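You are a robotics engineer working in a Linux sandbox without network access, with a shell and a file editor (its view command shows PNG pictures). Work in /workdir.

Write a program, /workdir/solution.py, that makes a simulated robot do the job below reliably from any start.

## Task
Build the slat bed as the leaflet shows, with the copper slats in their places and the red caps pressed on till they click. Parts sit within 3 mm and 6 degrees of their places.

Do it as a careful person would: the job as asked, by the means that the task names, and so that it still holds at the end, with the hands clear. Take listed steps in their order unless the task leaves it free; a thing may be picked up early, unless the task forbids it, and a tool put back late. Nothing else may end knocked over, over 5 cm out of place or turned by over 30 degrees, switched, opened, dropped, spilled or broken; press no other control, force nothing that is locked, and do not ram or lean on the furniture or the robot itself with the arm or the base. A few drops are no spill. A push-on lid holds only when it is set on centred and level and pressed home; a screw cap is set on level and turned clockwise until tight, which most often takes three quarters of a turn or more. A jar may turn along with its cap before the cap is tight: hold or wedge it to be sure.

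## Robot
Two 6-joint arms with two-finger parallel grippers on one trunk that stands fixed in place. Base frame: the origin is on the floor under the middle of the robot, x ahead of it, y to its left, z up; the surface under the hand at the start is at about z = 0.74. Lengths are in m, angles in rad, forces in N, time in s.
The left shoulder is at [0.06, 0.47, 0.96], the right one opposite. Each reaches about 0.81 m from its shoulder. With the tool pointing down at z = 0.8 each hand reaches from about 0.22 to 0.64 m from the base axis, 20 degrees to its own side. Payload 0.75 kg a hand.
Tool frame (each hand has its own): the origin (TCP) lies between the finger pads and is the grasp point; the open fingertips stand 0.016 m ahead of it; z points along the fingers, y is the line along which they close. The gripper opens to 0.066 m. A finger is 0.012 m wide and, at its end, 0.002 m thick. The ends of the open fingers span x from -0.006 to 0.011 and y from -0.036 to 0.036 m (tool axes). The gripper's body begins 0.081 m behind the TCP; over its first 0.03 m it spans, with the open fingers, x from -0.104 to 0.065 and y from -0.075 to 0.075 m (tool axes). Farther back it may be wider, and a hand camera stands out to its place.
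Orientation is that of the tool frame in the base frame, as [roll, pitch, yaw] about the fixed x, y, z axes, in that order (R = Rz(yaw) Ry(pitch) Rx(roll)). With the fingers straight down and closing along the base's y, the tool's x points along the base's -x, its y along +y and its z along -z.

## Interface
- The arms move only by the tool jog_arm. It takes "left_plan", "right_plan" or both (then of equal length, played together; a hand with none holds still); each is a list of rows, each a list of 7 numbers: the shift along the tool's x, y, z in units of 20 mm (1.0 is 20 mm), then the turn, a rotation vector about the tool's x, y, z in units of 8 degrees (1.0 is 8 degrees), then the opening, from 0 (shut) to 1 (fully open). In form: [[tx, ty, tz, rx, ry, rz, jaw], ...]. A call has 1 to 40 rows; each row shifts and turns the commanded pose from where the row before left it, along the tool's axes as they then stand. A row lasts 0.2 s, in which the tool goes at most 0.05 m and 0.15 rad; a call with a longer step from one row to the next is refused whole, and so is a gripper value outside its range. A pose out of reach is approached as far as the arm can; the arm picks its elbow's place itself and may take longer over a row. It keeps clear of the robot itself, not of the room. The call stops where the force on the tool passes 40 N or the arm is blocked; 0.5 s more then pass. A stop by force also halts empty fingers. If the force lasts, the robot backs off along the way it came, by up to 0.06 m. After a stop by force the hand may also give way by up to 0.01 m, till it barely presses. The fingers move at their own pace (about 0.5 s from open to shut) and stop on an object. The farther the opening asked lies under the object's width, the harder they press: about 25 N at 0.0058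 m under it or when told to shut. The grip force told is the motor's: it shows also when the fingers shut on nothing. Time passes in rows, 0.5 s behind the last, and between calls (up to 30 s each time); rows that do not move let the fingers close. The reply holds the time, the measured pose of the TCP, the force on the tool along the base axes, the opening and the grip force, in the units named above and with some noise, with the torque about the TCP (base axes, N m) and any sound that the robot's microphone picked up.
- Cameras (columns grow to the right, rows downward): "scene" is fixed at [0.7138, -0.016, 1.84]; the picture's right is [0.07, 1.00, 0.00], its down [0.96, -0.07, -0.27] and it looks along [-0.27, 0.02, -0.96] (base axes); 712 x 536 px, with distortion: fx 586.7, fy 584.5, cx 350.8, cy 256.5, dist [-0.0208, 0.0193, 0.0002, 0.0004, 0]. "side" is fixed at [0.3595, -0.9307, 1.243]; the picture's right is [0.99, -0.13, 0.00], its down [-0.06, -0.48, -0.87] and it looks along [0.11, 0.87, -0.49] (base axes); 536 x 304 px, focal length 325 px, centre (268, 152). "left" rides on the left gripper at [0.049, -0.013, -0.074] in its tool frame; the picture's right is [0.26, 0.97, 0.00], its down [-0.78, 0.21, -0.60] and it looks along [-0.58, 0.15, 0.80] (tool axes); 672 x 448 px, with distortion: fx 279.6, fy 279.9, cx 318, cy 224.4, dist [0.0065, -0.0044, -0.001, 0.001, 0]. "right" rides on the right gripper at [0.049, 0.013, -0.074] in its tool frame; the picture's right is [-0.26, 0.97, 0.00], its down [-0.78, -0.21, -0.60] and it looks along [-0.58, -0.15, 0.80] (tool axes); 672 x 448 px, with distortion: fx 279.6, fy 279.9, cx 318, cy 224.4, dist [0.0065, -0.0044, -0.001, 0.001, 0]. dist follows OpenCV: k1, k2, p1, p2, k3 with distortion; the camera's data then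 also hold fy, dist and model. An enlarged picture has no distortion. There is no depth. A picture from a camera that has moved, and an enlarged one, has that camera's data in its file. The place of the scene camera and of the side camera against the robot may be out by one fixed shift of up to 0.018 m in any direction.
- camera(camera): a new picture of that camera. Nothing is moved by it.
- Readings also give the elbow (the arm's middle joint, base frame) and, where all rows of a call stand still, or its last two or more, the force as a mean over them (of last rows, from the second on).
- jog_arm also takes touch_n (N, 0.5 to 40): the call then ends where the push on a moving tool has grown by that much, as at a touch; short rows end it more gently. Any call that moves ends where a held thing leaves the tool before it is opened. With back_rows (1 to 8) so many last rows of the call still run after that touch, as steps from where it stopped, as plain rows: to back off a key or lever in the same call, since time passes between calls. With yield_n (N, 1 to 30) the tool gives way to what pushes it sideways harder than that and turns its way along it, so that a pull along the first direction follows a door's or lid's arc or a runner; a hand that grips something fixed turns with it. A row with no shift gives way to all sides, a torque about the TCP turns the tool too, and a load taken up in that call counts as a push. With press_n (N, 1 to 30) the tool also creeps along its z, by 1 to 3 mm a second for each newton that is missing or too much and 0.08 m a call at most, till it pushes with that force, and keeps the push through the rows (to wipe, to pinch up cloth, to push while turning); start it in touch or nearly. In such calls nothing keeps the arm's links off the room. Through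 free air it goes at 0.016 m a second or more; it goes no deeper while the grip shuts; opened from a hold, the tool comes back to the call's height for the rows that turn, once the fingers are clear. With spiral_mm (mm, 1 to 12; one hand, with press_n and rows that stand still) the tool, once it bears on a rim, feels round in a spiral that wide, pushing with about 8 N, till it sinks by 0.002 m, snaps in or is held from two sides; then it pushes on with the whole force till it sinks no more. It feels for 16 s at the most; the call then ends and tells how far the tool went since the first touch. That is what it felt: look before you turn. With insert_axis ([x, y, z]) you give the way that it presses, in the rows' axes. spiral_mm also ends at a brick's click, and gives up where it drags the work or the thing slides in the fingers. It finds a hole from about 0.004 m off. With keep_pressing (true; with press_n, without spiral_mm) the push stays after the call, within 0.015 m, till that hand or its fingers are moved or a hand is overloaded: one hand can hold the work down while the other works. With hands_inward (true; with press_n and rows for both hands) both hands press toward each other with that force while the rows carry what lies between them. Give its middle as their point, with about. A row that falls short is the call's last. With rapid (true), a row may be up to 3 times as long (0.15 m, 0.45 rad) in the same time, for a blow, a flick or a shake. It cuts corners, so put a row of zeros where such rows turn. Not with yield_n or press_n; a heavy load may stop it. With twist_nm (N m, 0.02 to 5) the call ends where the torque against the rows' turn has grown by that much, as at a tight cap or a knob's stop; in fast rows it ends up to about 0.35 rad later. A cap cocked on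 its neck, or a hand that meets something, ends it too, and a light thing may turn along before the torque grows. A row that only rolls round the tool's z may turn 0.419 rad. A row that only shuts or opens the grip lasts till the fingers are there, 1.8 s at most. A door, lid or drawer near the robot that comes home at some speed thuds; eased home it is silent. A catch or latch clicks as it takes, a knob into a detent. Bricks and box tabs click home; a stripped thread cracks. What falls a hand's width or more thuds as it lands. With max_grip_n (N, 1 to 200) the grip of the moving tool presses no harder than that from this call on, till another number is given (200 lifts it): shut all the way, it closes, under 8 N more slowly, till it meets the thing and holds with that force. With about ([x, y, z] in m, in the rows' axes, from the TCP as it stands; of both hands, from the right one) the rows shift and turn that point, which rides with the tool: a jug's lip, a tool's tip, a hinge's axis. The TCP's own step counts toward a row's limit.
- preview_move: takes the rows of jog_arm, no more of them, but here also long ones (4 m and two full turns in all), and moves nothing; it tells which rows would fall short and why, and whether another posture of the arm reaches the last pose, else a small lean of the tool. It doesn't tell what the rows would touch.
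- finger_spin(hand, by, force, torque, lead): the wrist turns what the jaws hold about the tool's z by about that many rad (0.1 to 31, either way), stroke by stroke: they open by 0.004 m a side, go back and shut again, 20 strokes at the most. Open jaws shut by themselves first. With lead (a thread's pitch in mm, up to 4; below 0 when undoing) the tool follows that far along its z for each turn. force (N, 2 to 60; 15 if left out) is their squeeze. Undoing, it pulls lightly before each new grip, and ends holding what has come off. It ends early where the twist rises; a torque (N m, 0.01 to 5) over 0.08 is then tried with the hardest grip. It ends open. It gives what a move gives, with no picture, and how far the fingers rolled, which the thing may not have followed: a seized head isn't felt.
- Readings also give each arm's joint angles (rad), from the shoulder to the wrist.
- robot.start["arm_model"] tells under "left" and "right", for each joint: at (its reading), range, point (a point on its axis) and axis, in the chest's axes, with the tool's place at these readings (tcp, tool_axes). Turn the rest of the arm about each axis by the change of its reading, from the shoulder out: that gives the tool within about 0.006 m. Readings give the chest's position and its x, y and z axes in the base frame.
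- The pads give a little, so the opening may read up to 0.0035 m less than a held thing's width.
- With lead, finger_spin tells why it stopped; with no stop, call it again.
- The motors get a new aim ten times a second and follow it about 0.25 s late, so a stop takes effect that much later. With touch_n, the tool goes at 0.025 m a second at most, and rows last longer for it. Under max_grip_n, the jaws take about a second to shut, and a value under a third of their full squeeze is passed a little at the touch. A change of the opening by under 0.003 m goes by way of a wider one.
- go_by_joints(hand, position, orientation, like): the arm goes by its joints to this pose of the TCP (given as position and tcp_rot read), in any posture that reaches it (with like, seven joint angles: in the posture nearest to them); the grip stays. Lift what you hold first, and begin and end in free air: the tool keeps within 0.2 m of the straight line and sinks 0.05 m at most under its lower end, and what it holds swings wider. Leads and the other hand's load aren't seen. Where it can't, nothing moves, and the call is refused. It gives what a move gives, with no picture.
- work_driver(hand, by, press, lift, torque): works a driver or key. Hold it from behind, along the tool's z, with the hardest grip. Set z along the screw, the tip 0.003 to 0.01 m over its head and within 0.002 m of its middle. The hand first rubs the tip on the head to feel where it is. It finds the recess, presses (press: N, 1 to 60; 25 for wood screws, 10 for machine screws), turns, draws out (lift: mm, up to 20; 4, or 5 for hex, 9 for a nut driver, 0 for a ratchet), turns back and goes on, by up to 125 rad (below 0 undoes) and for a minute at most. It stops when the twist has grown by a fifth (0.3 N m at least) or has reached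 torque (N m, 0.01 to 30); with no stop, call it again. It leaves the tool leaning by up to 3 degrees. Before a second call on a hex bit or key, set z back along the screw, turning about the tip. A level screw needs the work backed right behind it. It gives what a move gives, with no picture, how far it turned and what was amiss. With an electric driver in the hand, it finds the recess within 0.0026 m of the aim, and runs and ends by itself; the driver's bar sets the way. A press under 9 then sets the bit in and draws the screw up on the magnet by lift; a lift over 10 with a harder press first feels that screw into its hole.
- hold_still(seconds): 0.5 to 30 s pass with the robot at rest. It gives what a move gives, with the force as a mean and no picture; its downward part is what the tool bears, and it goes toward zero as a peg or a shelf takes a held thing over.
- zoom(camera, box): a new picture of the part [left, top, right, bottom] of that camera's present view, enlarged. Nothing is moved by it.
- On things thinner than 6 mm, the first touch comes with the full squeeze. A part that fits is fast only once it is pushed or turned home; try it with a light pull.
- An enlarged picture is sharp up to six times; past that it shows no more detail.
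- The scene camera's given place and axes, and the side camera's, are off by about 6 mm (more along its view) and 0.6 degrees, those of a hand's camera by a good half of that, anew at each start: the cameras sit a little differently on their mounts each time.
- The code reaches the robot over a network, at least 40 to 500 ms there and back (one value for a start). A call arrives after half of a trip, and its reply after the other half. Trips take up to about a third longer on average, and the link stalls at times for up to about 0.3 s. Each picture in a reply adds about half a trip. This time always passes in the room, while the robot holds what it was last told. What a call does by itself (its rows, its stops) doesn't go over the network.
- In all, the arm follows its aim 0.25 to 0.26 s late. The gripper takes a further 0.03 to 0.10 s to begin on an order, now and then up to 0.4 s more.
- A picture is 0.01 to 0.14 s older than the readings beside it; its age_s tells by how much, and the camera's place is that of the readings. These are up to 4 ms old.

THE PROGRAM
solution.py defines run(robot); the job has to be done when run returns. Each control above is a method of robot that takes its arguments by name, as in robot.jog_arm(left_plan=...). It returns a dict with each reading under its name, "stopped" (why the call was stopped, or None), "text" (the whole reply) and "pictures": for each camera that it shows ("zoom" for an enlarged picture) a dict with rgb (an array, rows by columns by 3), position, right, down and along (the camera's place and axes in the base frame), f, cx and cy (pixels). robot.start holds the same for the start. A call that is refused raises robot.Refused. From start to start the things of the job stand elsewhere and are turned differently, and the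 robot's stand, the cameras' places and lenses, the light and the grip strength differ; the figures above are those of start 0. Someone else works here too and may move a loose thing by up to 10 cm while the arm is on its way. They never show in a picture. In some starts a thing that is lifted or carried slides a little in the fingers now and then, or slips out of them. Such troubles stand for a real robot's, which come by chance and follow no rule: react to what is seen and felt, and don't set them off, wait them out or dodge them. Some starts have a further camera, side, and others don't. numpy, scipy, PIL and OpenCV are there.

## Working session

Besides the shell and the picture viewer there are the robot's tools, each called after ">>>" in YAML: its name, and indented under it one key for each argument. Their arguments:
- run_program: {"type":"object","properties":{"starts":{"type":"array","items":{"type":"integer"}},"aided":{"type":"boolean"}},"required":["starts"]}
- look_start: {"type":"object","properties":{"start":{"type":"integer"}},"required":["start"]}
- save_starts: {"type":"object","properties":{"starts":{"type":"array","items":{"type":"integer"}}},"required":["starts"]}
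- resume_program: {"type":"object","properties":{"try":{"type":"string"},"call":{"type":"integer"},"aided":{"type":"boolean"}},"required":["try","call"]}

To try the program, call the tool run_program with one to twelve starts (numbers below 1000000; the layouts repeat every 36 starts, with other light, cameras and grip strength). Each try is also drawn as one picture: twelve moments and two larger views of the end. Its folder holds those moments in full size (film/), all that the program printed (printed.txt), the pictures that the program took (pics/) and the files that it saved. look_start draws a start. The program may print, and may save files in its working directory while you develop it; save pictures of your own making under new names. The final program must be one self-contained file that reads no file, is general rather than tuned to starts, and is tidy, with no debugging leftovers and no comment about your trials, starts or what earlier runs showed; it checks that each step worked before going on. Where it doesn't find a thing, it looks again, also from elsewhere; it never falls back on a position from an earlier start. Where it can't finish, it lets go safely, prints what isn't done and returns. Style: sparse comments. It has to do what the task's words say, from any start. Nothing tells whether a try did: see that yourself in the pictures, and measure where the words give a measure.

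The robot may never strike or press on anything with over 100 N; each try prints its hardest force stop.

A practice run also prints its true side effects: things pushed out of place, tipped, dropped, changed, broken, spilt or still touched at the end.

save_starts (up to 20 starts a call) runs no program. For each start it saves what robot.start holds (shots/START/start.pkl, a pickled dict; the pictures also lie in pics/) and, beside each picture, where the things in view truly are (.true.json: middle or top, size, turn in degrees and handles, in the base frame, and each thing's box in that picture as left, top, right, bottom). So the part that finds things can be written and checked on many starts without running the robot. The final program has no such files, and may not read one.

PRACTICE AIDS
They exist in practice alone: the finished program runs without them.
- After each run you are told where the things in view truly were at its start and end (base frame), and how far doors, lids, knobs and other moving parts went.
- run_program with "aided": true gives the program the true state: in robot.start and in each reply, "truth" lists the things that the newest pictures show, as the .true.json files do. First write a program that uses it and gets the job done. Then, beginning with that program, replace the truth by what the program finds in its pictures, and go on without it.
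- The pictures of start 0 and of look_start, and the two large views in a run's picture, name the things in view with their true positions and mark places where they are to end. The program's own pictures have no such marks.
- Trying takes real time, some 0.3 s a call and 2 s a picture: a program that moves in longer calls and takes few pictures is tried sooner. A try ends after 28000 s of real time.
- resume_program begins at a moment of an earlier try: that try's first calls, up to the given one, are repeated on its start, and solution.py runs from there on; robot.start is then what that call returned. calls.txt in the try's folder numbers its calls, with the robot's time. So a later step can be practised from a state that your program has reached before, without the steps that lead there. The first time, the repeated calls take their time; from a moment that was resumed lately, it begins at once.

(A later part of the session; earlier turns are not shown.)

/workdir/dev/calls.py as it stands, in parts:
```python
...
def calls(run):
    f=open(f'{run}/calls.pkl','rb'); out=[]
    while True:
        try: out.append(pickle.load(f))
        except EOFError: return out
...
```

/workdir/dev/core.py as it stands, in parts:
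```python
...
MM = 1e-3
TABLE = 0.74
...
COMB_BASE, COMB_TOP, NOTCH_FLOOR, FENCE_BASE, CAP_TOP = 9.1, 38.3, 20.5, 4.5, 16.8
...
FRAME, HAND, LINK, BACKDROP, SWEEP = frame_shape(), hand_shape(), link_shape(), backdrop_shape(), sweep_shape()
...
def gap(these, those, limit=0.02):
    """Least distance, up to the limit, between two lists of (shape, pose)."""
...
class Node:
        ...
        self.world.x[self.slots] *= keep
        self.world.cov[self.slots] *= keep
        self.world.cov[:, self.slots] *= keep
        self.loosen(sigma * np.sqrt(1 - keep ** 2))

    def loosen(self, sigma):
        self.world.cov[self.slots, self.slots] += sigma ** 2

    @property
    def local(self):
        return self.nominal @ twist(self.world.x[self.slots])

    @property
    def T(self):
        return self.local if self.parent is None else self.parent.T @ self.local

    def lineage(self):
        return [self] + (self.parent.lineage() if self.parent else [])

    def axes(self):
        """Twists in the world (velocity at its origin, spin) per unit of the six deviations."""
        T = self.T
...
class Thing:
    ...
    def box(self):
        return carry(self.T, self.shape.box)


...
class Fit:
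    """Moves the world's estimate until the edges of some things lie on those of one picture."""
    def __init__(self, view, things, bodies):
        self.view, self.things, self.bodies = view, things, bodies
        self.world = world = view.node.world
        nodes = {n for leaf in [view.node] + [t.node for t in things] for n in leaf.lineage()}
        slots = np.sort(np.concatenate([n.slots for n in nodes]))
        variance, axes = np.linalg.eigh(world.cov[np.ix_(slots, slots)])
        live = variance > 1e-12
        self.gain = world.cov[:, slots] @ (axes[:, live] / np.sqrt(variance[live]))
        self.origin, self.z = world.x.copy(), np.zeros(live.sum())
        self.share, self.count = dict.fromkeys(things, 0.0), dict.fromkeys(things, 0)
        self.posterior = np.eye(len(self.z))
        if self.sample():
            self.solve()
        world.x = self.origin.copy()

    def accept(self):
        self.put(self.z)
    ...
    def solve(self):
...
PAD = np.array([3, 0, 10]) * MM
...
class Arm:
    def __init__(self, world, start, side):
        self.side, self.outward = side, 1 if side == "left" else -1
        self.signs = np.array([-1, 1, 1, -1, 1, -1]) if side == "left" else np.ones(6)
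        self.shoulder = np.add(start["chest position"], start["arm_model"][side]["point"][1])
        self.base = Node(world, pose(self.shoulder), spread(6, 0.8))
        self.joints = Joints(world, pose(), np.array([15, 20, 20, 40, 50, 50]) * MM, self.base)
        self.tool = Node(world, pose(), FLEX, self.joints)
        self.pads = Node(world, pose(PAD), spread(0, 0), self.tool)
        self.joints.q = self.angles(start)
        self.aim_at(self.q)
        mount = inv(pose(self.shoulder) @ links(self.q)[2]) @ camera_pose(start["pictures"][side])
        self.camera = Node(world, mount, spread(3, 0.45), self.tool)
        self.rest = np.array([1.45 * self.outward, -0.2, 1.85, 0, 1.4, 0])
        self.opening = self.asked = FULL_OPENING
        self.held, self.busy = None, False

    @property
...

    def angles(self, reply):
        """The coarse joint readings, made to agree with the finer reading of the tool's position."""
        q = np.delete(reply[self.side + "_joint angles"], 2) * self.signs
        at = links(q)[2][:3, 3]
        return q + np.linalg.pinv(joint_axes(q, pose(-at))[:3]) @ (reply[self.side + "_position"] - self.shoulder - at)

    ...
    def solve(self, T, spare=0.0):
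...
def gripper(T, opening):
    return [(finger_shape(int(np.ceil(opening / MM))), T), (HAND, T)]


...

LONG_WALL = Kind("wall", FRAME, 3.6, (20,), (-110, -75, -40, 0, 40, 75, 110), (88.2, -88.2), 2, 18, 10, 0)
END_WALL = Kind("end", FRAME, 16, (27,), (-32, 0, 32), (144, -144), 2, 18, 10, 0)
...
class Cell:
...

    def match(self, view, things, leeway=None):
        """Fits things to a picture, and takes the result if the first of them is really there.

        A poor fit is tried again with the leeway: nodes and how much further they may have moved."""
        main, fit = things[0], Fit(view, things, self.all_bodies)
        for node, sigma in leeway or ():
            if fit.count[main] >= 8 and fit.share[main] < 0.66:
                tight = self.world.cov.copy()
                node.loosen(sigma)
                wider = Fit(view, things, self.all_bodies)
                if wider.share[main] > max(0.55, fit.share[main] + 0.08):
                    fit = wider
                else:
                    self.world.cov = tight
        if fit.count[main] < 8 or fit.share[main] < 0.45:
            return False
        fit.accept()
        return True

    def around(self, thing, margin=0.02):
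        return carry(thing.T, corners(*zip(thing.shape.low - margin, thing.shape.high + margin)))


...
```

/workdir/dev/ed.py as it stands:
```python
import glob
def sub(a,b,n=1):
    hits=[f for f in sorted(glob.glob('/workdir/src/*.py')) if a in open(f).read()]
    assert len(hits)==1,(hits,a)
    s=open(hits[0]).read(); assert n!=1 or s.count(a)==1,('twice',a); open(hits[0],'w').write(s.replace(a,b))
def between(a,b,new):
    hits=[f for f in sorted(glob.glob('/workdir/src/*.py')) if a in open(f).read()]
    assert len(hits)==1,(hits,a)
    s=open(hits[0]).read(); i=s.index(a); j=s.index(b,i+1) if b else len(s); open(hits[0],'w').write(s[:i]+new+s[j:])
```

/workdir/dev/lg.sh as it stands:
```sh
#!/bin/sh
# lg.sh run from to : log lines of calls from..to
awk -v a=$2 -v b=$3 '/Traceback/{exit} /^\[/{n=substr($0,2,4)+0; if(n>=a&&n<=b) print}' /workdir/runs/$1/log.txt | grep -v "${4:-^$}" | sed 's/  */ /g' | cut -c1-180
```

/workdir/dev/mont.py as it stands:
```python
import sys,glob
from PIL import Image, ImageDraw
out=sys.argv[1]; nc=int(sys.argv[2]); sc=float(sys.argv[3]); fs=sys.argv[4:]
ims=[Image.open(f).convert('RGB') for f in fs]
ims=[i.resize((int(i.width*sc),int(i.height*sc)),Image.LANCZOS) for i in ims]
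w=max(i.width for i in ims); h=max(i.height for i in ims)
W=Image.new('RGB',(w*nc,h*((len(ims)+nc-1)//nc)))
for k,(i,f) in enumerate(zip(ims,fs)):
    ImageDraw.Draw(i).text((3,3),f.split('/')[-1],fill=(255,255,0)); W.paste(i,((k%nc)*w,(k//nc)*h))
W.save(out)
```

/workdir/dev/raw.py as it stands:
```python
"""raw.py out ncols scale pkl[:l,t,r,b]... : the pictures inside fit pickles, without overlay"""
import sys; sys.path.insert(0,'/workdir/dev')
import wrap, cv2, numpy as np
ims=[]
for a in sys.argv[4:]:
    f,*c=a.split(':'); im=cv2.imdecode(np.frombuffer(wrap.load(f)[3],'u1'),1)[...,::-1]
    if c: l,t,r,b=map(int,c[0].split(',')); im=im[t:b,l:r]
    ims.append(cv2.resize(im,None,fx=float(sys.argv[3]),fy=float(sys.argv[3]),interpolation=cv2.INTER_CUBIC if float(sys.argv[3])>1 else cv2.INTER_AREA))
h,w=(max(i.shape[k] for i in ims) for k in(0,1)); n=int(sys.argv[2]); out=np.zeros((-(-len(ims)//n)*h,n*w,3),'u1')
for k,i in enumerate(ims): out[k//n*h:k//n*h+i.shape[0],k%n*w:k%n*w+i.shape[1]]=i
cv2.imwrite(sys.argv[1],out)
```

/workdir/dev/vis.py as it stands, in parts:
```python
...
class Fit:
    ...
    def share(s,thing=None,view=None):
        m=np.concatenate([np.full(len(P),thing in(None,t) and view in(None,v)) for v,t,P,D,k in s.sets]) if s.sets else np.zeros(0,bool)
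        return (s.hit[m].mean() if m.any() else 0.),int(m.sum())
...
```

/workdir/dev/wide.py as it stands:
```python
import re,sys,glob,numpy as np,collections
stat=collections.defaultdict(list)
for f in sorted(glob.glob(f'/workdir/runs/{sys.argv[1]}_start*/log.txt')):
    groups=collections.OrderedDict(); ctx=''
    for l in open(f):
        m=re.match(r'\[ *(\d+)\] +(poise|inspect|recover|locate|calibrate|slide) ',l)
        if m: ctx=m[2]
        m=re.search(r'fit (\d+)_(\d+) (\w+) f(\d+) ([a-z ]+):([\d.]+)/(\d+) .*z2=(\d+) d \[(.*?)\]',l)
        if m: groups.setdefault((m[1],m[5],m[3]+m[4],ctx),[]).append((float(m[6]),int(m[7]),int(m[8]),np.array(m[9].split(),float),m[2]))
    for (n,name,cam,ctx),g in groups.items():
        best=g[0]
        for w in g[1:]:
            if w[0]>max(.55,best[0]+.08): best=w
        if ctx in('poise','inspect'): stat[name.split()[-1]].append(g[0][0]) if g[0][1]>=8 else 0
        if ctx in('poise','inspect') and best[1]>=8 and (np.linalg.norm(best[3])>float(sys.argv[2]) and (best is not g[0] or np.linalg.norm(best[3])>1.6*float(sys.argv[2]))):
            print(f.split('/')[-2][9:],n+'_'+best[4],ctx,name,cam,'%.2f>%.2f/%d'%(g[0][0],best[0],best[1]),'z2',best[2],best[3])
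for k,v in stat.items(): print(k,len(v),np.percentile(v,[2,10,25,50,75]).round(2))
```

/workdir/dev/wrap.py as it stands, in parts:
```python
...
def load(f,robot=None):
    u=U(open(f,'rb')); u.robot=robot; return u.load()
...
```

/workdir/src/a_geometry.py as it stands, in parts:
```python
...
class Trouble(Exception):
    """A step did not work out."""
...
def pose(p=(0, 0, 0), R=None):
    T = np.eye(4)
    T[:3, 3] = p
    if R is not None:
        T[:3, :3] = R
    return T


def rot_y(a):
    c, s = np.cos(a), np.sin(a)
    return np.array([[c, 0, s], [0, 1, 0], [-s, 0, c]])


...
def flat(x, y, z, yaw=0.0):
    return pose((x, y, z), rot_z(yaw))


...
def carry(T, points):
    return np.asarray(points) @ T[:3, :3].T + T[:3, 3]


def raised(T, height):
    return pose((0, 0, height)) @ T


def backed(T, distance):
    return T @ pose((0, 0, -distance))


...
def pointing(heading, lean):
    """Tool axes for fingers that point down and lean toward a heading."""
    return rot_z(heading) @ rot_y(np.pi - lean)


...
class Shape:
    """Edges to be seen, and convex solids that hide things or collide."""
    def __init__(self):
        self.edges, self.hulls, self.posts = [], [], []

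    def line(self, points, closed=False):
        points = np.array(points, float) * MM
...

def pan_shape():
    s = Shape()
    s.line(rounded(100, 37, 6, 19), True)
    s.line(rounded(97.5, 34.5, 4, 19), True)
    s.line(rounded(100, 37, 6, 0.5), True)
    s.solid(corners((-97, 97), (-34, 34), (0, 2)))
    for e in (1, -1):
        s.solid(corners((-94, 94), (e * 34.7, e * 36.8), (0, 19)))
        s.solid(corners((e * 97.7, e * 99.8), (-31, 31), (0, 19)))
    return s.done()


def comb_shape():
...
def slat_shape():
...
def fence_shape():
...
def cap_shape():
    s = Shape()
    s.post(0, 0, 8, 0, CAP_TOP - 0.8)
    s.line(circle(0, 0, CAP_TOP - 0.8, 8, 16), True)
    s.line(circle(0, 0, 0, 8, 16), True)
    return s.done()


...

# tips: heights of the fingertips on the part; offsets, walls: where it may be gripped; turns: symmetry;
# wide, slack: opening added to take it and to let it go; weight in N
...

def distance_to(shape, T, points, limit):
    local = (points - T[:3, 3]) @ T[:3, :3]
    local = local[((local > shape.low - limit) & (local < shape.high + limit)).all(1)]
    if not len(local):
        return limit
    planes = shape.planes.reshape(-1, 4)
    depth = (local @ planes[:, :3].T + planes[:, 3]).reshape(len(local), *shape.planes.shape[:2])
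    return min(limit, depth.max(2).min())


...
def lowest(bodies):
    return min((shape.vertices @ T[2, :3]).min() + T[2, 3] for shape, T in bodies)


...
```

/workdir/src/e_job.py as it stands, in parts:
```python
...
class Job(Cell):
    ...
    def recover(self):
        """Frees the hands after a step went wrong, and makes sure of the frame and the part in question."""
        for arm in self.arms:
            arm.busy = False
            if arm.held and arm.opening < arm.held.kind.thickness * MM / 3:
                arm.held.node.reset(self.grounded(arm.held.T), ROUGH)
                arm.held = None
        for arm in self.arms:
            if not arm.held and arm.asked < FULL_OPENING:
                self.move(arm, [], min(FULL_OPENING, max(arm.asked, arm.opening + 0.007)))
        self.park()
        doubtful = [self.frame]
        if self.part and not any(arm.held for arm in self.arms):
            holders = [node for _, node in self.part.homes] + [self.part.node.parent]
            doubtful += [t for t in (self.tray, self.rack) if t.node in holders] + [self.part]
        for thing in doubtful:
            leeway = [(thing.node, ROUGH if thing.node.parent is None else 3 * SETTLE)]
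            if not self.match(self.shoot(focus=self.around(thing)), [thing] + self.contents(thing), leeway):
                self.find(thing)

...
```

```bash
cd /workdir; sh dev/lg.sh 023_start40 245 264 | cut -c1-200; echo; sh dev/lg.sh 023_start58 268 283 | cut -c1-200; python - <<'E'
import pickle
for s,n in ((40,251),(58,273)):
    f=open(f'/workdir/runs/023_start{s}/calls.pkl','rb')
    while True:
        c=pickle.load(f)
        if c[0]==n: print(c[3]['text'][:900]); break
E
```

```text
[ 245] fit 0245_174 right f864 copper slat:0.81/139 fr:0.75/371 co:0.54/162 co:0.68/293 z2=4 d [0.1 0.6 0.1] (362.2 85.3 767.3 | -100.7 t1.3) 0.2s
[ 246] fit 0246_175 left f280 copper slat:0.77/129 fr:0.83/324 co:0.67/222 co:0.67/119 z2=4 d [-0.1 -0.2 0. ] (362.1 85.2 767.4 | -100.6 t0.9) 0.1s
[ 246] -> inspect (-64.7 0.1 30.0 | -90.3 t0.2) doubt 0.26
[ 246] fit copper slat
[ 246] route copper slat (413.0 75.8 767.9 | 79.7 t0.9)
[ 246] -> route [('left', 33, '0.0')]
[ 246] take left copper slat (0.0 0.0 0.0 | 0.0 t0.0) 
[ 246] poise left copper slat (3.0 -0.0 34.5 | -180.0 t0.0)
[ 247] . jog l n21 F[-9.3 -0.2 0.7] o66.2 err [-0.3 -0. -0.9]
[ 248] fit 0248_176 left f280 copper slat:0.69/116 ra:0.62/83 co:0.77/124 z2=4 d [-0.5 0.3 -0. ] (584.4 436.8 748.9 | -18.7 t0.1) 0.1s
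[ 248] grasp left copper slat slat (3.0 -0.0 34.5 | -180.0 t0.0)
[ 249] . jog l n14 F[ 2.3 -0.6 1.6] o15.8 err [1.5 1.6 0.5]
[ 249] miss [1.6 1.6 0.4] [2.2 0.4]
[ 250] . jog l n4 F[ 3.2 -0.6 5.6] o2.8 
[ 250] insert left copper slat (-13.0 0.0 29.6 | -90.0 t0.0)
[ 251] . jog l n31 F[6.4 0. 1.5] o0.0 stopped in row 12 (left hand): the held thing left the tool; the commanded pose is now the measured one 
[ 251] TROUBLE stopped in row 12 (left hand): the held thing left the tool; the commanded pose is now the measured one
[ 251] recover
[ 252] . jog l n4 F[-2.8 -0.4 -1.3] o6.0 err [175.6 351.7 54.1]
[ 253] . jog r n40 F[ 2. -7.6 1.6] o65.8 
[ 254] . jog r n7 F[ 0.4 -8. 2.6] o65.8 err [-2.3 0.8 -4.9]
[ 255] . jog l n33 F[2.6 7.7 2.2] o66.0 err [-2.2 -1.1 -1.8]
[ 256] . go_ l n0 F[-0.9 -3.7 -1.8] o66.0 
[ 257] . go_ r n0 F[-0.4 2.6 -2.2] o65.8 
[ 258] fit 0258_177 scene f1867 frame:0.84/567 co:0.72/244 co:0.81/244 co:0.85/122 pa:0.72/291 z2=1 d [-0. -0. 0.] (426.2 73.6 738.5 | -10.3 t0.9) 0.1s
[ 259] fit 0259_178 scene f2080 rack:0.77/312 st:0.86/129 st:0.90/127 st:0.90/126 st:0.89/126 st:0.86/126 z2=4 d [0. 0. 0.] (563.9 375.0 740.1 | -18.9 t0.0) 0.1s
[ 260] fit 0260_179 scene f4350 copper slat:0.35/187 z2=7 d [-7.4 -0.5 -0. ] (577.6 423.1 745.0 | -19.3 t0.0) 0.2s
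[ 260] fit 0260_180 scene f4350 copper slat:0.82/75 z2=27 d [10.9 27.6 0.1] (595.9 451.1 745.1 | -19.4 t0.0) 0.1s
[ 260] fit copper slat
[ 260] route copper slat (410.7 64.2 767.9 | 79.2 t0.9)
[ 260] -> route None
[ 260] route copper slat (410.7 64.2 767.9 | 79.2 t0.9)
[ 260] -> route [('left', 33, '0.0')]
[ 260] take left copper slat (0.0 0.0 0.0 | 0.0 t0.0) 
[ 260] poise left copper slat (3.0 0.0 34.5 | -180.0 t0.0)
[ 261] . jog l n32 F[-11.8 0.5 -0.1] o66.0 err [0.6 0.1 0.4]
[ 262] fit 0262_181 left f280 copper slat:0.62/114 ra:0.56/110 co:0.79/123 z2=8 d [0.8 0.8 0. ] (594.9 449.0 749.0 | -19.2 t0.1) 0.1s
[ 262] fit 0262_182 left f280 copper slat:0.77/79 ra:0.55/112 co:0.79/121 z2=5 d [0.6 3.9 0.2] (594.7 452.0 749.2 | -19.2 t0.2) 0.0s
[ 262] grasp left copper slat slat (3.0 0.0 34.5 | -180.0 t0.0)
[ 263] . jog l n14 F[-4.9 -2.1 9.8] o16.2 err [ 0.7 -7.1 7.2]
[ 263] miss [ 0.7 -7.1 7.2] [7.1 7.2]
[ 263] TROUBLE the fingers do not get down to the copper slat
[ 263] recover
[ 264] . jog l n4 F[ 3.9 -1. 9.2] o23.9 

[ 268] fit 0268_150 left f280 steel slat:0.67/106 fr:0.70/214 co:0.68/135 co:0.59/161 z2=4 d [-0.7 -0.3 0.4] (409.0 -93.2 770.1 | -103.8 t0.1) 0.1s
[ 268] -> inspect (-37.9 0.9 29.8 | -90.2 t0.2) doubt 0.25
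[ 268] fit steel slat
[ 268] route steel slat (483.6 -112.1 769.9 | 76.4 t0.0)
[ 268] -> route [('left', 62, '0.2'), ('right', 60, '1.2')]
[ 268] take left steel slat (0.0 0.0 0.0 | -0.0 t0.0) 
[ 268] poise left steel slat (44.7 -0.0 34.8 | 180.0 t10.0)
[ 269] . jog l n24 F[-2.2 0.8 0.6] o66.2 err [ 1.3 -1.8 0.1]
[ 270] fit 0270_151 left f280 steel slat:0.70/102 ra:0.73/171 st:0.83/109 z2=4 d [-0.9 0.2 -0. ] (505.2 230.5 749.0 | -14.3 t0.3) 0.1s
[ 270] grasp left steel slat slat (44.7 -0.0 34.8 | 180.0 t10.0)
[ 271] . jog l n14 F[-1.2 0.1 3. ] o15.4 err [0.5 0.5 0.4]
[ 271] miss [0.7 0.4 0.3] [0.8 0.3]
[ 272] . jog l n4 F[11.2 -4.9 7. ] o2.5 
[ 273] . jog l n32 F[ 7. -3.2 2. ] o0.0 stopped in row 9 (left hand): the held thing left the tool; the commanded pose is now the measured one 
[ 273] TROUBLE stopped in row 9 (left hand): the held thing left the tool; the commanded pose is now the measured one
[ 273] recover
[ 274] . jog l n4 F[ 8.2 -3.8 1.7] o6.2 err [160.3 93.7 -18.8]
[ 275] . jog r n40 F[-2.2 5.5 -3.2] o65.8 
[ 276] . jog r n14 F[-0.1 5.7 -3.5] o65.8 err [ 0.5 1.2 -4. ]
[ 277] . jog l n39 F[1.2 7.2 2.3] o66.1 err [-1.2 0.3 -6. ]
[ 278] . go_ l n0 F[-0.4 -2.8 -3. ] o66.1 
[ 279] . go_ r n0 F[-0.4 -1.1 2.1] o65.8 
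[ 280] fit 0280_152 scene f1384 frame:0.89/577 co:0.83/151 co:0.87/159 st:0.87/119 st:0.87/119 st:0.91/117 z2=4 d [ 0. -0. 0.] (445.7 -103.0 740.3 | -13.6 t0.0) 0.1s
[ 281] fit 0281_153 scene f1732 rack:0.73/340 st:0.91/141 st:0.90/141 z2=1 d [ 0. 0. -0.] (515.5 268.4 740.0 | -14.4 t0.0) 0.0s
[ 282] fit 0282_154 scene f2890 steel slat:0.80/179 z2=1 d [1.4 1.1 0.1] (508.6 230.6 745.1 | -14.1 t0.0) 0.1s
[ 282] fit steel slat
[ 282] route steel slat (482.7 -112.9 769.9 | 76.3 t0.0)
[ 282] -> route None
[ 282] route steel slat (482.7 -112.9 769.9 | 76.3 t0.0)
[ 282] -> route [('left', 62, '0.2'), ('right', 60, '1.2')]
[ 282] take left steel slat (0.0 0.0 0.0 | 0.0 t0.0) 
[ 282] poise left steel slat (44.7 0.0 34.8 | -180.0 t10.0)
[ 283] . jog l n39 F[-10.8 3.9 0.3] o66.1 err [0.6 0.8 0.6]
time: 555.0
left_position: [0.589, 0.4222, 0.889]
left_tcp_rot: [3.106, -0.008, 2.723]
left_force: [6.4, 0.0, 1.5]
left_ft_torque: [-0.13, 0.2, -0.01]
left_opening: 0.0
left_grasp_force: 24.2
left_joint angles: [0.103, 0.693, 0.0, 1.094, -0.037, 1.351, -0.309]
left_elbow: [0.2952, 0.4444, 1.1526]
right_position: [0.4534, -0.1514, 0.8939]
right_tcp_rot: [3.06, 0.632, -1.162]
right_force: [-2.0, -0.6, -0.7]
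right_ft_torque: [0.02, -0.14, -0.13]
right_opening: 0.0658
right_grasp_force: 0.1
right_joint angles: [0.445, 0.635, 0.0, 1.316, 0.654, 1.326, -1.77]
right_elbow: [0.2652, -0.3733, 1.1659]
left joints allow a turn about the tool's z of: [2.618, -3.316]
chest position: [-0.0, 0.0, 0.96]
chest axes: [[1.0, 0.0, 0.0], [0.0, 1.0, -0.0001], [0.0, 0.0001, 1.0]]
stopped in row 12 (left hand): the held thing left the tool; the commanded pose is now the measured one
time: 680.5
left_position: [0.5472, 0.2202, 0.8788]
left_tcp_rot: [-3.075, -0.188, 2.941]
left_force: [7.0, -3.2, 2.0]
left_ft_torque: [0.09, 0.16, 0.0]
left_opening: 0.0
left_grasp_force: 17.3
left_joint angles: [0.435, 0.963, 0.0, 0.632, 0.11, 1.714, 0.246]
left_elbow: [0.3159, 0.3517, 1.0823]
right_position: [0.1854, -0.1963, 0.9391]
right_tcp_rot: [2.988, 0.394, -2.752]
right_force: [-0.3, -0.2, 0.1]
right_ft_torque: [0.08, 0.03, 0.01]
right_opening: 0.0658
right_grasp_force: 0.1
right_joint angles: [1.271, -0.319, 0.0, 2.384, -0.298, 0.724, 1.038]
right_elbow: [0.0504, -0.506, 1.2624]
left joints allow a turn about the tool's z of: [3.316, -2.793]
chest position: [-0.0, 0.0, 0.9599]
chest axes: [[1.0, 0.0, 0.0], [0.0, 1.0, 0.0], [0.0, 0.0, 1.0]]
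stopped in row 9 (left hand): the held thing left the tool; the commanded pose is now the measured one
```

```bash
cd /workdir; sh dev/lg.sh 023_start37 414 432 | cut -c1-170; echo; sh dev/lg.sh 023_start37 494 530 '\. jog' | cut -c1-150
```

```text
[ 414] . jog r n10 F[ 0.9 0.2 -4.9] o11.7 err [-0.7 -0.9 -1. ]
[ 415] . jog r n4 F[-0.1 0.3 -5.2] o65.7 
[ 415] inspect right fence
[ 416] fit 0416_158 left f514 fence:0.78/234 fr:0.73/254 co:0.79/84 co:0.72/16 fe:0.87/138 z2=1 d [-0. 0.1 0.2] (391.3 -68.6 790.5 | 93.0 t1.0) 0.2s
[ 417] fit 0417_159 right f280 fence:0.83/252 fr:0.90/153 co:0.82/121 co:0.86/91 fe:0.90/107 z2=3 d [-0.1 0. -0.1] (391.2 -68.6 790.4 | 92.9 t0.1) 0.1s
[ 417] -> inspect (-0.6 -75.5 50.2 | 180.0 t0.2) doubt 0.30
[ 417] fit cap
[ 417] route cap (535.3 81.4 794.0 | -87.1 t0.1)
[ 417] -> route [('right', 19, '3.7')]
[ 417] take right cap (0.0 0.0 0.0 | -90.0 t0.0) 
[ 417] poise right cap (0.0 5.4 25.5 | 90.0 t48.0)
[ 418] . jog r n40 F[0.7 1.1 2.4] o65.7 
[ 419] . jog r n5 F[0.6 0.2 2.3] o65.7 err [ 0.3 1.6 -0.6]
[ 420] fit 0420_160 right f280 cap:0.87/28 z2=2 d [ 0.9 -2.3 -0.1] (526.3 -544.9 739.8 | -0.4 t0.1) 0.1s
[ 420] grasp right cap cap (0.0 5.4 25.5 | 90.0 t48.0)
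[ 421] . jog r n15 F[1.8 0.7 2.5] o36.1 err [1.2 1.3 1.1]
[ 421] miss [1.2 1.2 1. ] [1.7 1. ]
[ 422] . jog r n4 F[-0.7 -0.5 2.9] o0.0 
[ 422] TROUBLE the fingers missed the cap
[ 422] recover
[ 423] . jog r n4 F[-0.4 0.3 1.7] o5.9 
[ 424] . jog l n40 F[5.4 6.2 0.6] o66.0 
[ 425] . jog l n19 F[ 0.2 6.7 -0.3] o66.0 err [ 1.4 1.1 -0.5]
[ 426] . jog r n14 F[-0.3 0.6 -5.3] o5.9 err [-0.5 1. -0.1]
[ 427] . jog r n35 F[ 0.3 -7.5 3. ] o65.9 err [0.6 0.2 0.3]
[ 428] fit 0428_161 scene f1476 frame:0.86/520 co:0.87/149 co:0.82/158 st:0.87/93 st:0.84/92 st:0.88/94 z2=8 d [ 0. -0. 0.] (466.6 -65.3 740.2 | -87.1 t0.1) 0.2s
[ 429] fit 0429_162 scene f3024 cap:0.00/31 z2=0 d [0. 0. 0.] (526.3 -544.9 739.8 | -0.4 t0.1) 0.1s
[ 429] fit 0429_163 scene f3024 cap:0.00/31 z2=0 d [0. 0. 0.] (526.3 -544.9 739.8 | -0.4 t0.1) 0.1s
[ 429] find cap
[ 430] locate cap 
[ 431] fit 0431_164 scene f3022 cap:0.06/33 z2=12 d [ 4.8 16.5 -0.1] (531.2 -528.4 739.8 | -0.4 t0.1) 0.1s
[ 432] fit 0432_165 scene f3019 cap:0.83/34 z2=0 d [ 1.8 -1. -0. ] (617.1 -578.2 740.0 | -0.3 t0.0) 0.1s
[ 432] fit cap
[ 432] route cap (535.3 81.3 794.1 | -87.1 t0.1)
[ 432] -> route [('right', 19, '3.7')]
[ 432] take right cap (0.0 0.0 0.0 | -60.0 t0.0) 
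[ 432] poise right cap (-2.7 4.7 25.5 | 120.0 t48.0)

[ 494] fit 0494_189 scene f3043 cap:0.00/0 fr:0.81/121 co:0.73/4 co:0.94/30 fe:0.83/127 fe:0.00/0 z2=1 d [ 0. 0. -0.] (383.5 73.7 795.2 | 92.9 t0.3) 0
[ 494] -> inspect (-143.3 -75.8 54.9 | 180.0 t0.3) doubt 0.49
[ 494] -> fasten (True, array([ 0.3, -0.2, 1. ]))
[ 494] fit cap
[ 494] route cap (549.6 -204.4 794.0 | -87.1 t0.1)
[ 494] -> route [('right', 3, '0.0')]
[ 494] take right cap (0.0 0.0 0.0 | 30.0 t0.0) 
[ 494] poise right cap (2.6 1.5 19.5 | -150.0 t0.0)
[ 496] fit 0496_190 right f280 cap:0.00/27 z2=0 d [0. 0. 0.] (526.7 -545.1 740.0 | -0.4 t0.0) 0.1s
[ 496] fit 0496_191 right f280 cap:0.13/28 z2=8 d [-6.3 15.8 0.1] (520.5 -529.4 740.0 | -0.4 t0.0) 0.1s
[ 496] TROUBLE the cap is not where it was
[ 496] recover
[ 500] fit 0500_192 scene f1476 frame:0.87/491 co:0.88/149 co:0.82/158 st:0.89/93 st:0.85/92 st:0.88/94 z2=6 d [ 0. -0. 0.] (466.4 -65.5 740.2 | -87.1
[ 501] fit 0501_193 scene f3026 cap:0.00/33 z2=0 d [0. 0. 0.] (526.7 -545.2 740.0 | -0.4 t0.0) 0.1s
[ 501] fit 0501_194 scene f3026 cap:0.00/33 z2=0 d [0. 0. 0.] (526.7 -545.2 740.0 | -0.4 t0.0) 0.1s
[ 501] find cap
[ 502] locate cap 
[ 503] fit 0503_195 scene f3043 cap:0.00/0 z2=0 d [0. 0. 0.] (545.5 79.3 740.0 | -0.3 t0.0) 0.0s
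[ 504] locate cap 
[ 505] fit 0505_196 scene f3043 cap:0.94/2 z2=0 d [-3. -0.2 -0. ] (543.0 79.2 740.0 | -0.3 t0.0) 0.2s
[ 508] locate cap left
[ 509] fit 0509_197 left f1492 cap:0.00/0 z2=0 d [0. 0. 0.] (563.0 52.8 740.0 | -0.3 t0.0) 0.0s
[ 511] locate cap left
[ 512] fit 0512_198 left f1683 cap:0.00/0 z2=0 d [0. 0. 0.] (761.0 664.7 740.0 | -0.3 t0.0) 0.0s
[ 515] locate cap right
[ 517] locate cap right
[ 517] TROUBLE cannot find the cap
[ 517] recover
[ 520] fit 0520_199 scene f1476 frame:0.87/491 co:0.88/149 co:0.81/158 st:0.91/93 st:0.85/92 st:0.88/94 z2=2 d [ 0. -0. 0.] (466.4 -65.5 740.2 | -87.1
[ 521] fit 0521_200 scene f3024 cap:0.05/33 z2=6 d [ 1.3 8.6 -0. ] (528.1 -536.6 740.0 | -0.4 t0.0) 0.1s
[ 521] fit 0521_201 scene f3024 cap:0.82/34 z2=26 d [ 8.9 -29.7 0. ] (535.6 -574.9 740.0 | -0.6 t0.0) 0.0s
[ 521] fit cap
[ 521] route cap (548.2 -192.6 794.0 | -86.8 t0.0)
[ 521] -> route [('right', 3, '0.0')]
[ 521] take right cap (0.0 0.0 0.0 | 30.0 t0.0) 
[ 521] poise right cap (2.6 1.5 19.5 | -150.0 t0.0)
[ 523] fit 0523_202 right f280 cap:0.87/26 z2=0 d [ 0.3 0. -0. ] (535.9 -574.9 740.0 | -0.5 t0.0) 0.1s
[ 523] grasp right cap cap (2.6 1.5 19.5 | -150.0 t0.0)
[ 524] miss [1.1 0.6 1. ] [1.2 1. ]
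[ 525] insert right cap (143.0 76.0 53.9 | 120.0 t0.0)
[ 526] watch left cap 
[ 528] inspect right cap
[ 529] fit 0529_203 left f1003 cap:0.71/23 fr:0.77/64 co:0.73/63 co:0.00/0 fe:0.00/0 fe:0.72/169 z2=1 d [-0. -0.3 0.5] (547.6 -192.7 818.2 | 33.2 t0.7
[ 530] fit 0530_204 right f280 cap:0.72/25 fr:0.78/116 co:0.84/55 co:0.00/0 fe:0.00/0 fe:0.84/86 z2=2 d [-0. -0. -0.1] (547.5 -192.7 818.2 | 33.2 t0.8
[ 530] -> inspect (143.0 75.4 78.1 | 120.0 t0.8) doubt 0.18
```

```bash
cd /workdir; sh dev/lg.sh 023_start37 1 22 '\. jog' | grep -A1 "cap" | cut -c1-150; grep " end cap" runs/023_start37/log.txt; ls runs/023_start37/pics | sed -n '1,3p;$p'; ls runs/023_start37/pics | wc -l; sh dev/lg.sh 023_start37 555 580 '\. jog' | cut -c1-150
```

```text
[ 8] find pan fence fence cap cap cap cap
[ 9] locate pan 
--
[ 12] locate cap 
[ 13] fit 0013_007 scene f3022 cap:0.80/33 z2=0 d [ 0.1 -0.6 -0. ] (529.6 -547.1 740.0 | -0.7 t0.0) 0.1s
[ 13] locate cap 
[ 14] fit 0014_008 scene f3021 cap:0.82/32 z2=0 d [ 0.6 0.4 -0. ] (450.3 -545.1 740.0 | -0.7 t0.0) 0.1s
[ 14] locate cap 
[ 15] fit 0015_009 scene f3024 cap:0.81/35 z2=0 d [ 0.1 -0.4 -0. ] (536.8 -589.3 740.0 | -0.7 t0.0) 0.1s
[ 15] locate cap 
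[ 16] locate cap 
[ 19] locate cap left
[ 20] fit 0020_010 left f1660 cap:0.00/0 z2=0 d [0. 0. 0.] (516.2 -637.2 740.0 | -0.7 t0.0) 0.0s
[ 21] fit 0021_011 left f1660 cap:0.00/0 z2=0 d [0. 0. 0.] (523.1 -676.7 740.0 | -0.7 t0.0) 0.0s
[ 691] end cap (548.3 -193.0 795.4 | 33.8 t1.4) (143.2 76.3 55.4 | 120.6 t1.4)
[ 691] end cap (380.3 84.2 795.6 | 93.3 t1.3) (-143.0 -75.8 55.3 | -179.9 t1.4)
[ 691] end cap (535.4 -575.4 740.0 | -0.1 t0.0) 
[ 691] end cap (532.3 92.6 794.8 | 33.0 t1.9) (-142.8 76.4 54.6 | 119.7 t1.9)
000_left.json
000_left.png
000_right.json
743_right.png
630
[ 555] fit 0555_217 scene f3038 cap:0.00/0 fr:0.80/175 co:0.88/99 co:0.00/0 fe:0.00/0 fe:0.85/222 z2=0 d [-0. -0. 0.] (548.5 -192.9 795.3 | 33.5 t1.8)
[ 555] -> inspect (143.1 76.5 55.4 | 120.3 t1.8) doubt 0.45
[ 555] -> fasten (True, array([ 0.4, -0.4, 1.5]))
[ 555] fit cap
[ 555] route cap (396.2 -201.3 794.0 | -86.8 t0.1)
[ 555] -> route [('right', 3, '0.0')]
[ 555] take right cap (0.0 0.0 0.0 | -0.0 t0.0) 
[ 555] poise right cap (3.0 0.0 19.5 | 180.0 t0.0)
[ 557] fit 0557_218 right f280 cap:0.00/27 z2=0 d [0. 0. 0.] (535.4 -575.3 740.0 | -0.1 t0.0) 0.1s
[ 557] fit 0557_219 right f280 cap:0.06/27 z2=10 d [ -5.5 -18.5 0. ] (529.9 -593.8 740.0 | -0.1 t0.0) 0.0s
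[ 557] TROUBLE the cap is not where it was
[ 557] recover
[ 561] fit 0561_220 scene f1475 frame:0.87/489 co:0.88/149 co:0.82/158 st:0.92/93 st:0.85/92 st:0.88/94 z2=2 d [ 0. -0. 0.] (464.0 -54.2 740.1 | -86.8
[ 562] fit 0562_221 scene f3022 cap:0.00/35 z2=0 d [0. 0. 0.] (535.4 -575.4 740.0 | -0.1 t0.0) 0.1s
[ 562] fit 0562_222 scene f3022 cap:0.05/35 z2=6 d [ -3.2 -11.9 0. ] (532.2 -587.2 740.0 | -0.1 t0.0) 0.1s
[ 562] find cap
[ 563] locate cap 
[ 564] fit 0564_223 scene f3038 cap:0.90/6 z2=0 d [-1.1 2.4 -0. ] (557.8 -209.9 740.0 | -0.0 t0.0) 0.1s
[ 565] fit 0565_224 scene f3043 cap:0.89/2 z2=0 d [-2.7 -0.3 -0. ] (539.8 90.9 740.0 | -0.0 t0.0) 0.1s
[ 566] locate cap 
[ 567] fit 0567_225 scene f3038 cap:0.92/6 z2=0 d [-0.6 3. -0. ] (557.8 -209.9 740.0 | -0.0 t0.0) 0.1s
[ 568] fit 0568_226 scene f3043 cap:0.62/2 z2=0 d [-2.7 -0.4 -0. ] (539.8 90.9 740.0 | -0.0 t0.0) 0.1s
[ 571] locate cap left
[ 572] fit 0572_227 left f1462 cap:0.00/0 z2=0 d [0. 0. 0.] (558.7 67.0 740.0 | -0.0 t0.0) 0.0s
[ 574] locate cap left
[ 577] locate cap right
[ 578] fit 0578_228 right f1364 cap:0.00/0 z2=0 d [0. 0. 0.] (576.9 -187.7 740.0 | -0.0 t0.0) 0.0s
[ 580] locate cap right
[ 580] TROUBLE cannot find the cap
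[ 580] recover
```

```bash
cd /workdir; sh dev/lg.sh 023_start37 21 30 '\. jog' | cut -c1-150 | head -12; ls runs/023_start37/pics | grep scene.png | sed -n '1,6p;$p' | tr '\n' ' '; ls runs/023_start37/film; p=runs/023_start37/pics; python dev/mont.py v/a.png 2 1 $p/$(ls $p | grep scene.png | sed -n 4p) $p/$(ls $p | grep scene.png | tail -1)
```

```text
[ 21] fit 0021_011 left f1660 cap:0.00/0 z2=0 d [0. 0. 0.] (523.1 -676.7 740.0 | -0.7 t0.0) 0.0s
[ 23] locate cap left
[ 24] fit 0024_012 left f1649 cap:0.00/0 z2=0 d [0. 0. 0.] (739.1 629.3 740.0 | -0.7 t0.0) 0.0s
[ 27] locate cap right
[ 29] locate cap right
[ 30] fit 0030_013 right f1677 cap:0.87/59 z2=1 d [-9.9 -0.5 -0. ] (516.5 -527.0 740.0 | -0.4 t0.0) 0.1s
[ 30] calibrate left
000_scene.png 004_scene.png 005_scene.png 010_scene.png 017_scene.png 478_scene.png 728_scene.png 00_0s.png
01_42s.png
02_107s.png
03_233s.png
04_387s.png
05_604s.png
06_847s.png
07_1040s.png
08_1160s.png
09_1369s.png
10_1455s.png
11_1524s.png
```

View /workdir/v/a.png

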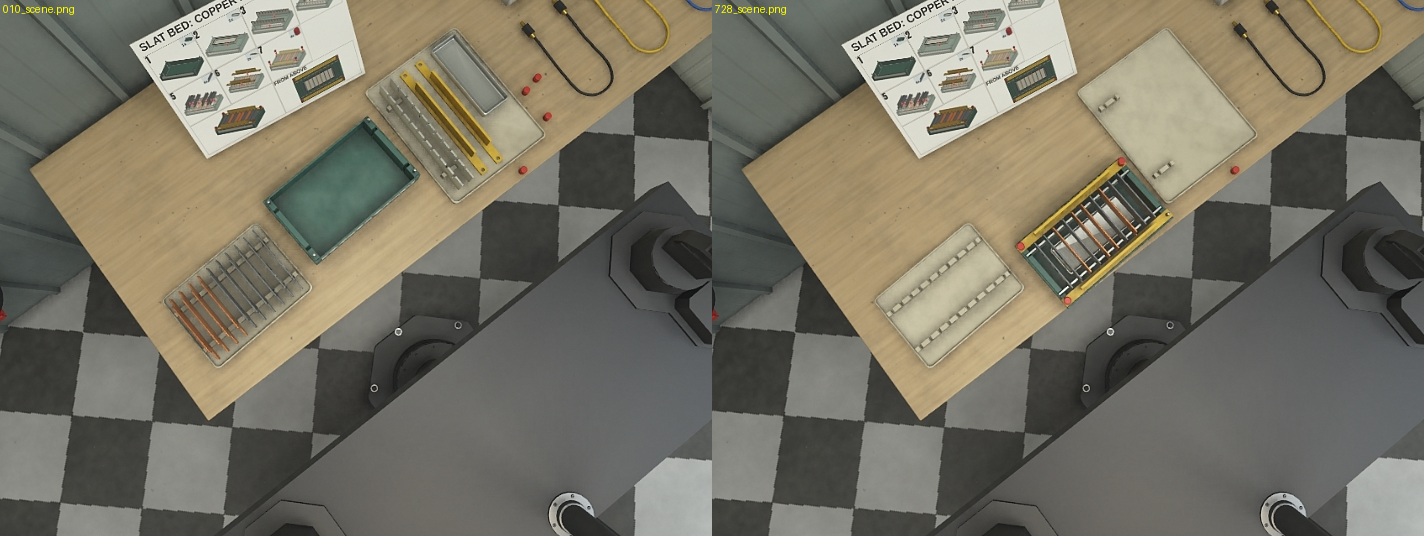

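```bash
cd /workdir; d=runs/023_start40/f; python dev/raw.py v/a.png 2 1 $d/0260_179.pkl $d/0262_181.pkl
```

```text
(no output)
```

View /workdir/v/a.png

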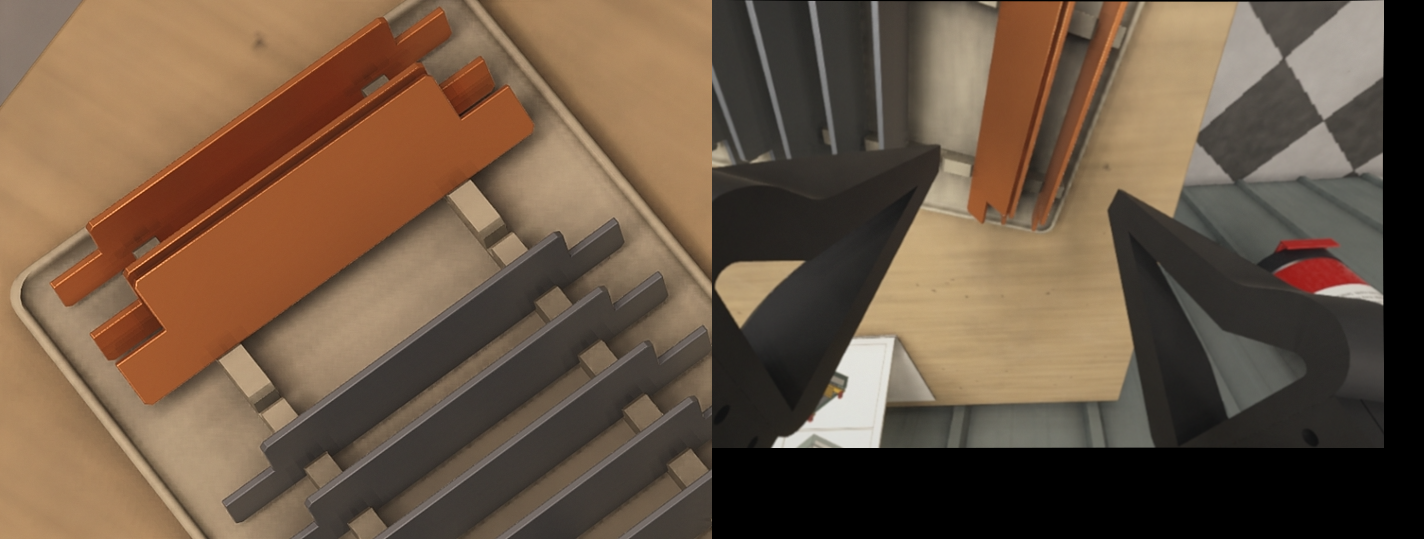

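```bash
cd /workdir; cp -r src dev/src_023; PYTHONPATH=dev python - <<'E'
from ed import *
# ---- kinds and grips
between('''# tips: heights of the fingertips on the part;''','''def distance_to(''','''# Where a part may be gripped: places along and across it, height of the fingertips, width between them.
# roll turns all that about the part's length; push is how much deeper the fingers feel for the ground.
Spot = namedtuple("Spot", "offsets walls tip width cost roll push", defaults=(0, 0, 0))
# turns: symmetry; wide, slack: opening added to take it and to let it go; weight in N
Kind = namedtuple("Kind", "name shape turns wide slack weight spots")
MAKESHIFT = 4                   # spots that cost this much serve only to pick up a fallen part


def edge_spots(height, tip):
    return tuple(Spot((-26, 0, 26), (e * height / 2,), tip, height, MAKESHIFT, e * np.pi / 2, 5.5) for e in (1, -1))


PAN = Kind("pan", pan_shape(), 2, 18, 10, 1.3, (Spot((-40, -20, 0, 20, 40), (35.8, -35.8), 4.5, 2.7),))
COMB = Kind("comb", comb_shape(), 2, 16, 7, 3.2, (
    Spot((-52, -26, 0, 26, 52), (0,), 16, 4), Spot((-26, 0, 26), (0,), 29, 4, MAKESHIFT), *edge_spots(COMB_TOP, 0.5)))
SLAT = Kind("slat", slat_shape(), 2, 13, 7, 1.2, (
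    Spot((-40, -27, -14, 0, 14, 27, 40), (0,), 18, 2.6), Spot((-40, 0, 40), (0,), 31, 2.6, MAKESHIFT),
    Spot((-76, 76), (0,), 7, 2.6, MAKESHIFT), *edge_spots(39.6, 1.2)))
FENCE = Kind("fence", fence_shape(), 2, 18, 6, 1.7, (Spot((-50, -25, 0, 25, 50), (0,), 15, 5.6), *edge_spots(35.3, 1.5)))
CAP = Kind("cap", cap_shape(), 12, 20, 10, 0, (
    Spot((0,), (0,), 3, 16), Spot((0,), (0,), 7, 16, 1), Spot((0,), (0,), 10.6, 16, 3), Spot((-3.5,), (0,), 4, 16, 3.5)))


''')
sub('''def rot_y(a):''','''def rot_x(a):
    c, s = np.cos(a), np.sin(a)
    return np.array([[1, 0, 0], [0, c, -s], [0, s, c]])


def rot_y(a):''')
between('''LONG_WALL = Kind(''',None,'''LONG_WALL = Kind("wall", FRAME, 2, 18, 10, 0, (Spot((-110, -75, -40, 0, 40, 75, 110), (88.2, -88.2), 20, 3.6),))
END_WALL = Kind("end", FRAME, 2, 18, 10, 0, (Spot((-32, 0, 32), (144, -144), 27, 16),))
LEANS = (-30, -20, -10, 0, 10, 20, 28, 35, 42, 48)

# T: pose of the tool in the frame of the part
Grip = namedtuple("Grip", "T cost spot")
# grip: number among the kind's grips; at: pose of the part, turned as the grip sees it
Hold = namedtuple("Hold", "cost grip at tool q")


@functools.lru_cache(None)
def grips(kind):
    out = []
    for spot in kind.spots:
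        for offset, wall, lean in itertools.product(spot.offsets, spot.walls, LEANS):
            R = pointing(0, np.radians(lean))
            drop = -min(R[2] @ (x, 0, 16.5) for x in (-3, 10))
            T = pose(R=rot_x(spot.roll)) @ pose((offset * MM - R[0] @ PAD, wall * MM, (spot.tip + drop) * MM), R)
            off_centre = (offset / 45) ** 2 if kind.shape is not FRAME else 0
            out.append(Grip(T, spot.cost + (2 if spot.push else 0.7) * (lean / 40) ** 2 + 1.5 * (lean > 45) + off_centre, spot))
    return out


def strain(q):
    """Cost of a posture near the ends of the arm's ranges, at full stretch or with a straight wrist."""
    excess = np.maximum(0, [(q[1] - 1.03) / 0.2, (0.85 - q[2]) / 0.3, (0.6 - q[4]) / 0.3, abs(q[3]) - 1.1, abs(q[5]) - 2.3])
    return excess @ excess


def holds(arm, kind, T, makeshift=False):
    """The grips of a part at a pose that an arm can reach and lift from, best first."""
    out = []
    for turn in range(kind.turns):
        at = T @ flat(0, 0, 0, 2 * np.pi * turn / kind.turns)
        for number, grip in enumerate(grips(kind)):
            tool = at @ grip.T
            if tool[2, 2] < -0.5 and (makeshift or grip.spot.cost < MAKESHIFT):
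                q = arm.solve(tool, 0.02)
                if q is not None and all(arm.solve(P, 0.02) is not None for P in (raised(tool, 0.05), backed(tool, 0.035))):
                    out.append(Hold(grip.cost + strain(q) + 6 * tool[2, 1] ** 2, number, at, tool, q))
    return sorted(out, key=lambda h: h.cost)


@functools.lru_cache(None)
def grips_agree(kind, first, second, turn):
    """Whether two hands have room on one part."""
    a, b = grips(kind)[first], grips(kind)[second]
    A, B = a.T, flat(0, 0, 0, np.pi * turn) @ b.T
    if abs(A[0, 3] - B[0, 3]) < 0.04 or (A[0, 3] - B[0, 3]) * (A[0, 2] - B[0, 2]) >= 0:
        return False
    return all(gap(gripper(backed(A, i), (a.spot.width + 17) * MM), gripper(backed(B, j), 0.03), 0.015) >= 0.015
               for i, j in ((0, 0), (0, 0.04), (0.04, 0)))
''')
sub('''        self.held, self.busy = None, False
''','''        self.held, self.grip, self.busy = None, None, False
''')
sub('''    def angles(self, reply):''','''    @property
    def lost(self):
        """Whether the fingers have shut further than what they held allows."""
        return self.held is not None and self.opening < self.grip.spot.width * MM / 3

    def angles(self, reply):''')
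sub('''        if arm.held and arm.opening < arm.held.kind.thickness * MM / 3:
            raise Trouble(f"the {arm.held.name} is no longer in the hand")''','''        if arm.lost:
            raise Trouble(f"the {arm.held.name} is no longer in the hand")''')
# ---- matching
sub('''        self.edges, self.hulls, self.posts = [], [], []
''','''        self.edges, self.hulls, self.posts = [], [], []
        self.usual = 0.66       # share of the edges that a right fit mostly finds
''')
sub('''def pan_shape():
    s = Shape()
''','''def pan_shape():
    s = Shape()
    s.usual = 0.5
''')
sub('''        world.x = self.origin.copy()

    def accept(self):''','''        self.T = things[0].T
        world.x = self.origin.copy()

    def accept(self):''')
between('''    def match(self, view, things, leeway=None):''','''    def around(''','''    def rating(self, fit):
        """The share of its first thing's edges that a fit finds, unless it sinks that thing or puts it on a twin."""
        main = fit.things[0]
        middle = main.shape.box.mean(0)
        on_twin = any(np.linalg.norm(carry(t.T, middle) - carry(fit.T, middle)) < 0.008
                      for t in self.things if t.shape is main.shape and t is not main)
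        sunk = lowest([(main.shape, fit.T)]) < TABLE - 0.008
        return 0 if fit.count[main] < 8 or on_twin or sunk else fit.share[main]

    def match(self, view, things, leeway=(), least=0.45):
        """Fits things to a picture, and takes the result if the first of them is really there.

        A poor fit is tried again with the leeway: nodes and how much further they may have moved."""
        main, fit = things[0], Fit(view, things, self.all_bodies)
        for node, sigma in leeway:
            if fit.count[main] >= 8 and self.rating(fit) < main.shape.usual:
                tight = self.world.cov.copy()
                node.loosen(sigma)
                wider = Fit(view, things, self.all_bodies)
                if self.rating(wider) > max(0.6, self.rating(fit) + 0.13):
                    fit = wider
                else:
                    self.world.cov = tight
        if self.rating(fit) < least:
            return False
        fit.accept()
        return True

''')
E
grep -n "thickness\|grips(\|\.tips" src/e_job.py dev/dry.py dev/wrap.py
```

```text
src/e_job.py:180:        hand = gripper(hold.tool, (kind.thickness + extra) * MM)
src/e_job.py:192:                slid = [np.linalg.norm(untwist(inv(part.T @ T) @ arm.T) / ROW) for T, _ in grips(kind)]
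src/e_job.py:227:                tool = at @ grips(kind)[hold.grip][0]
src/e_job.py:275:        depth = (thing.shape.high[2] - kind.tips[0] * MM + 0.005) / -tool[2, 2]
src/e_job.py:276:        self.move(arm, arm.line(backed(tool, depth), tool), (kind.thickness + kind.wide) * MM)
src/e_job.py:281:        if not -3.5 < arm.opening / MM - kind.thickness < 2.5 or arm.opening < 0.8 * MM:
src/e_job.py:285:        grip, giver = grips(part.kind)[number][0], self.other(arm)
src/e_job.py:296:            self.move(giver, [], (part.kind.thickness + part.kind.wide) * MM)
src/e_job.py:312:        self.move(arm, [], (part.kind.thickness + part.kind.slack) * MM)
src/e_job.py:526:    def sliding_grips(self, goal):
src/e_job.py:553:        team = self.sliding_grips(goal)
src/e_job.py:581:            self.move(arm, [], (kind.thickness + kind.wide) * MM)
src/e_job.py:607:            if arm.held and arm.opening < arm.held.kind.thickness * MM / 3:
dev/dry.py:55:    def grasp(s,arm,thing,kind,grip): s.thick=kind.thickness; super().grasp(arm,thing,kind,grip)
dev/dry.py:63:        team=s.sliding_grips(goal); s.notes.append(f"slide{len(team)} {fmt(s.frame.T)}>{fmt(goal)}"); start=s.frame.T
```

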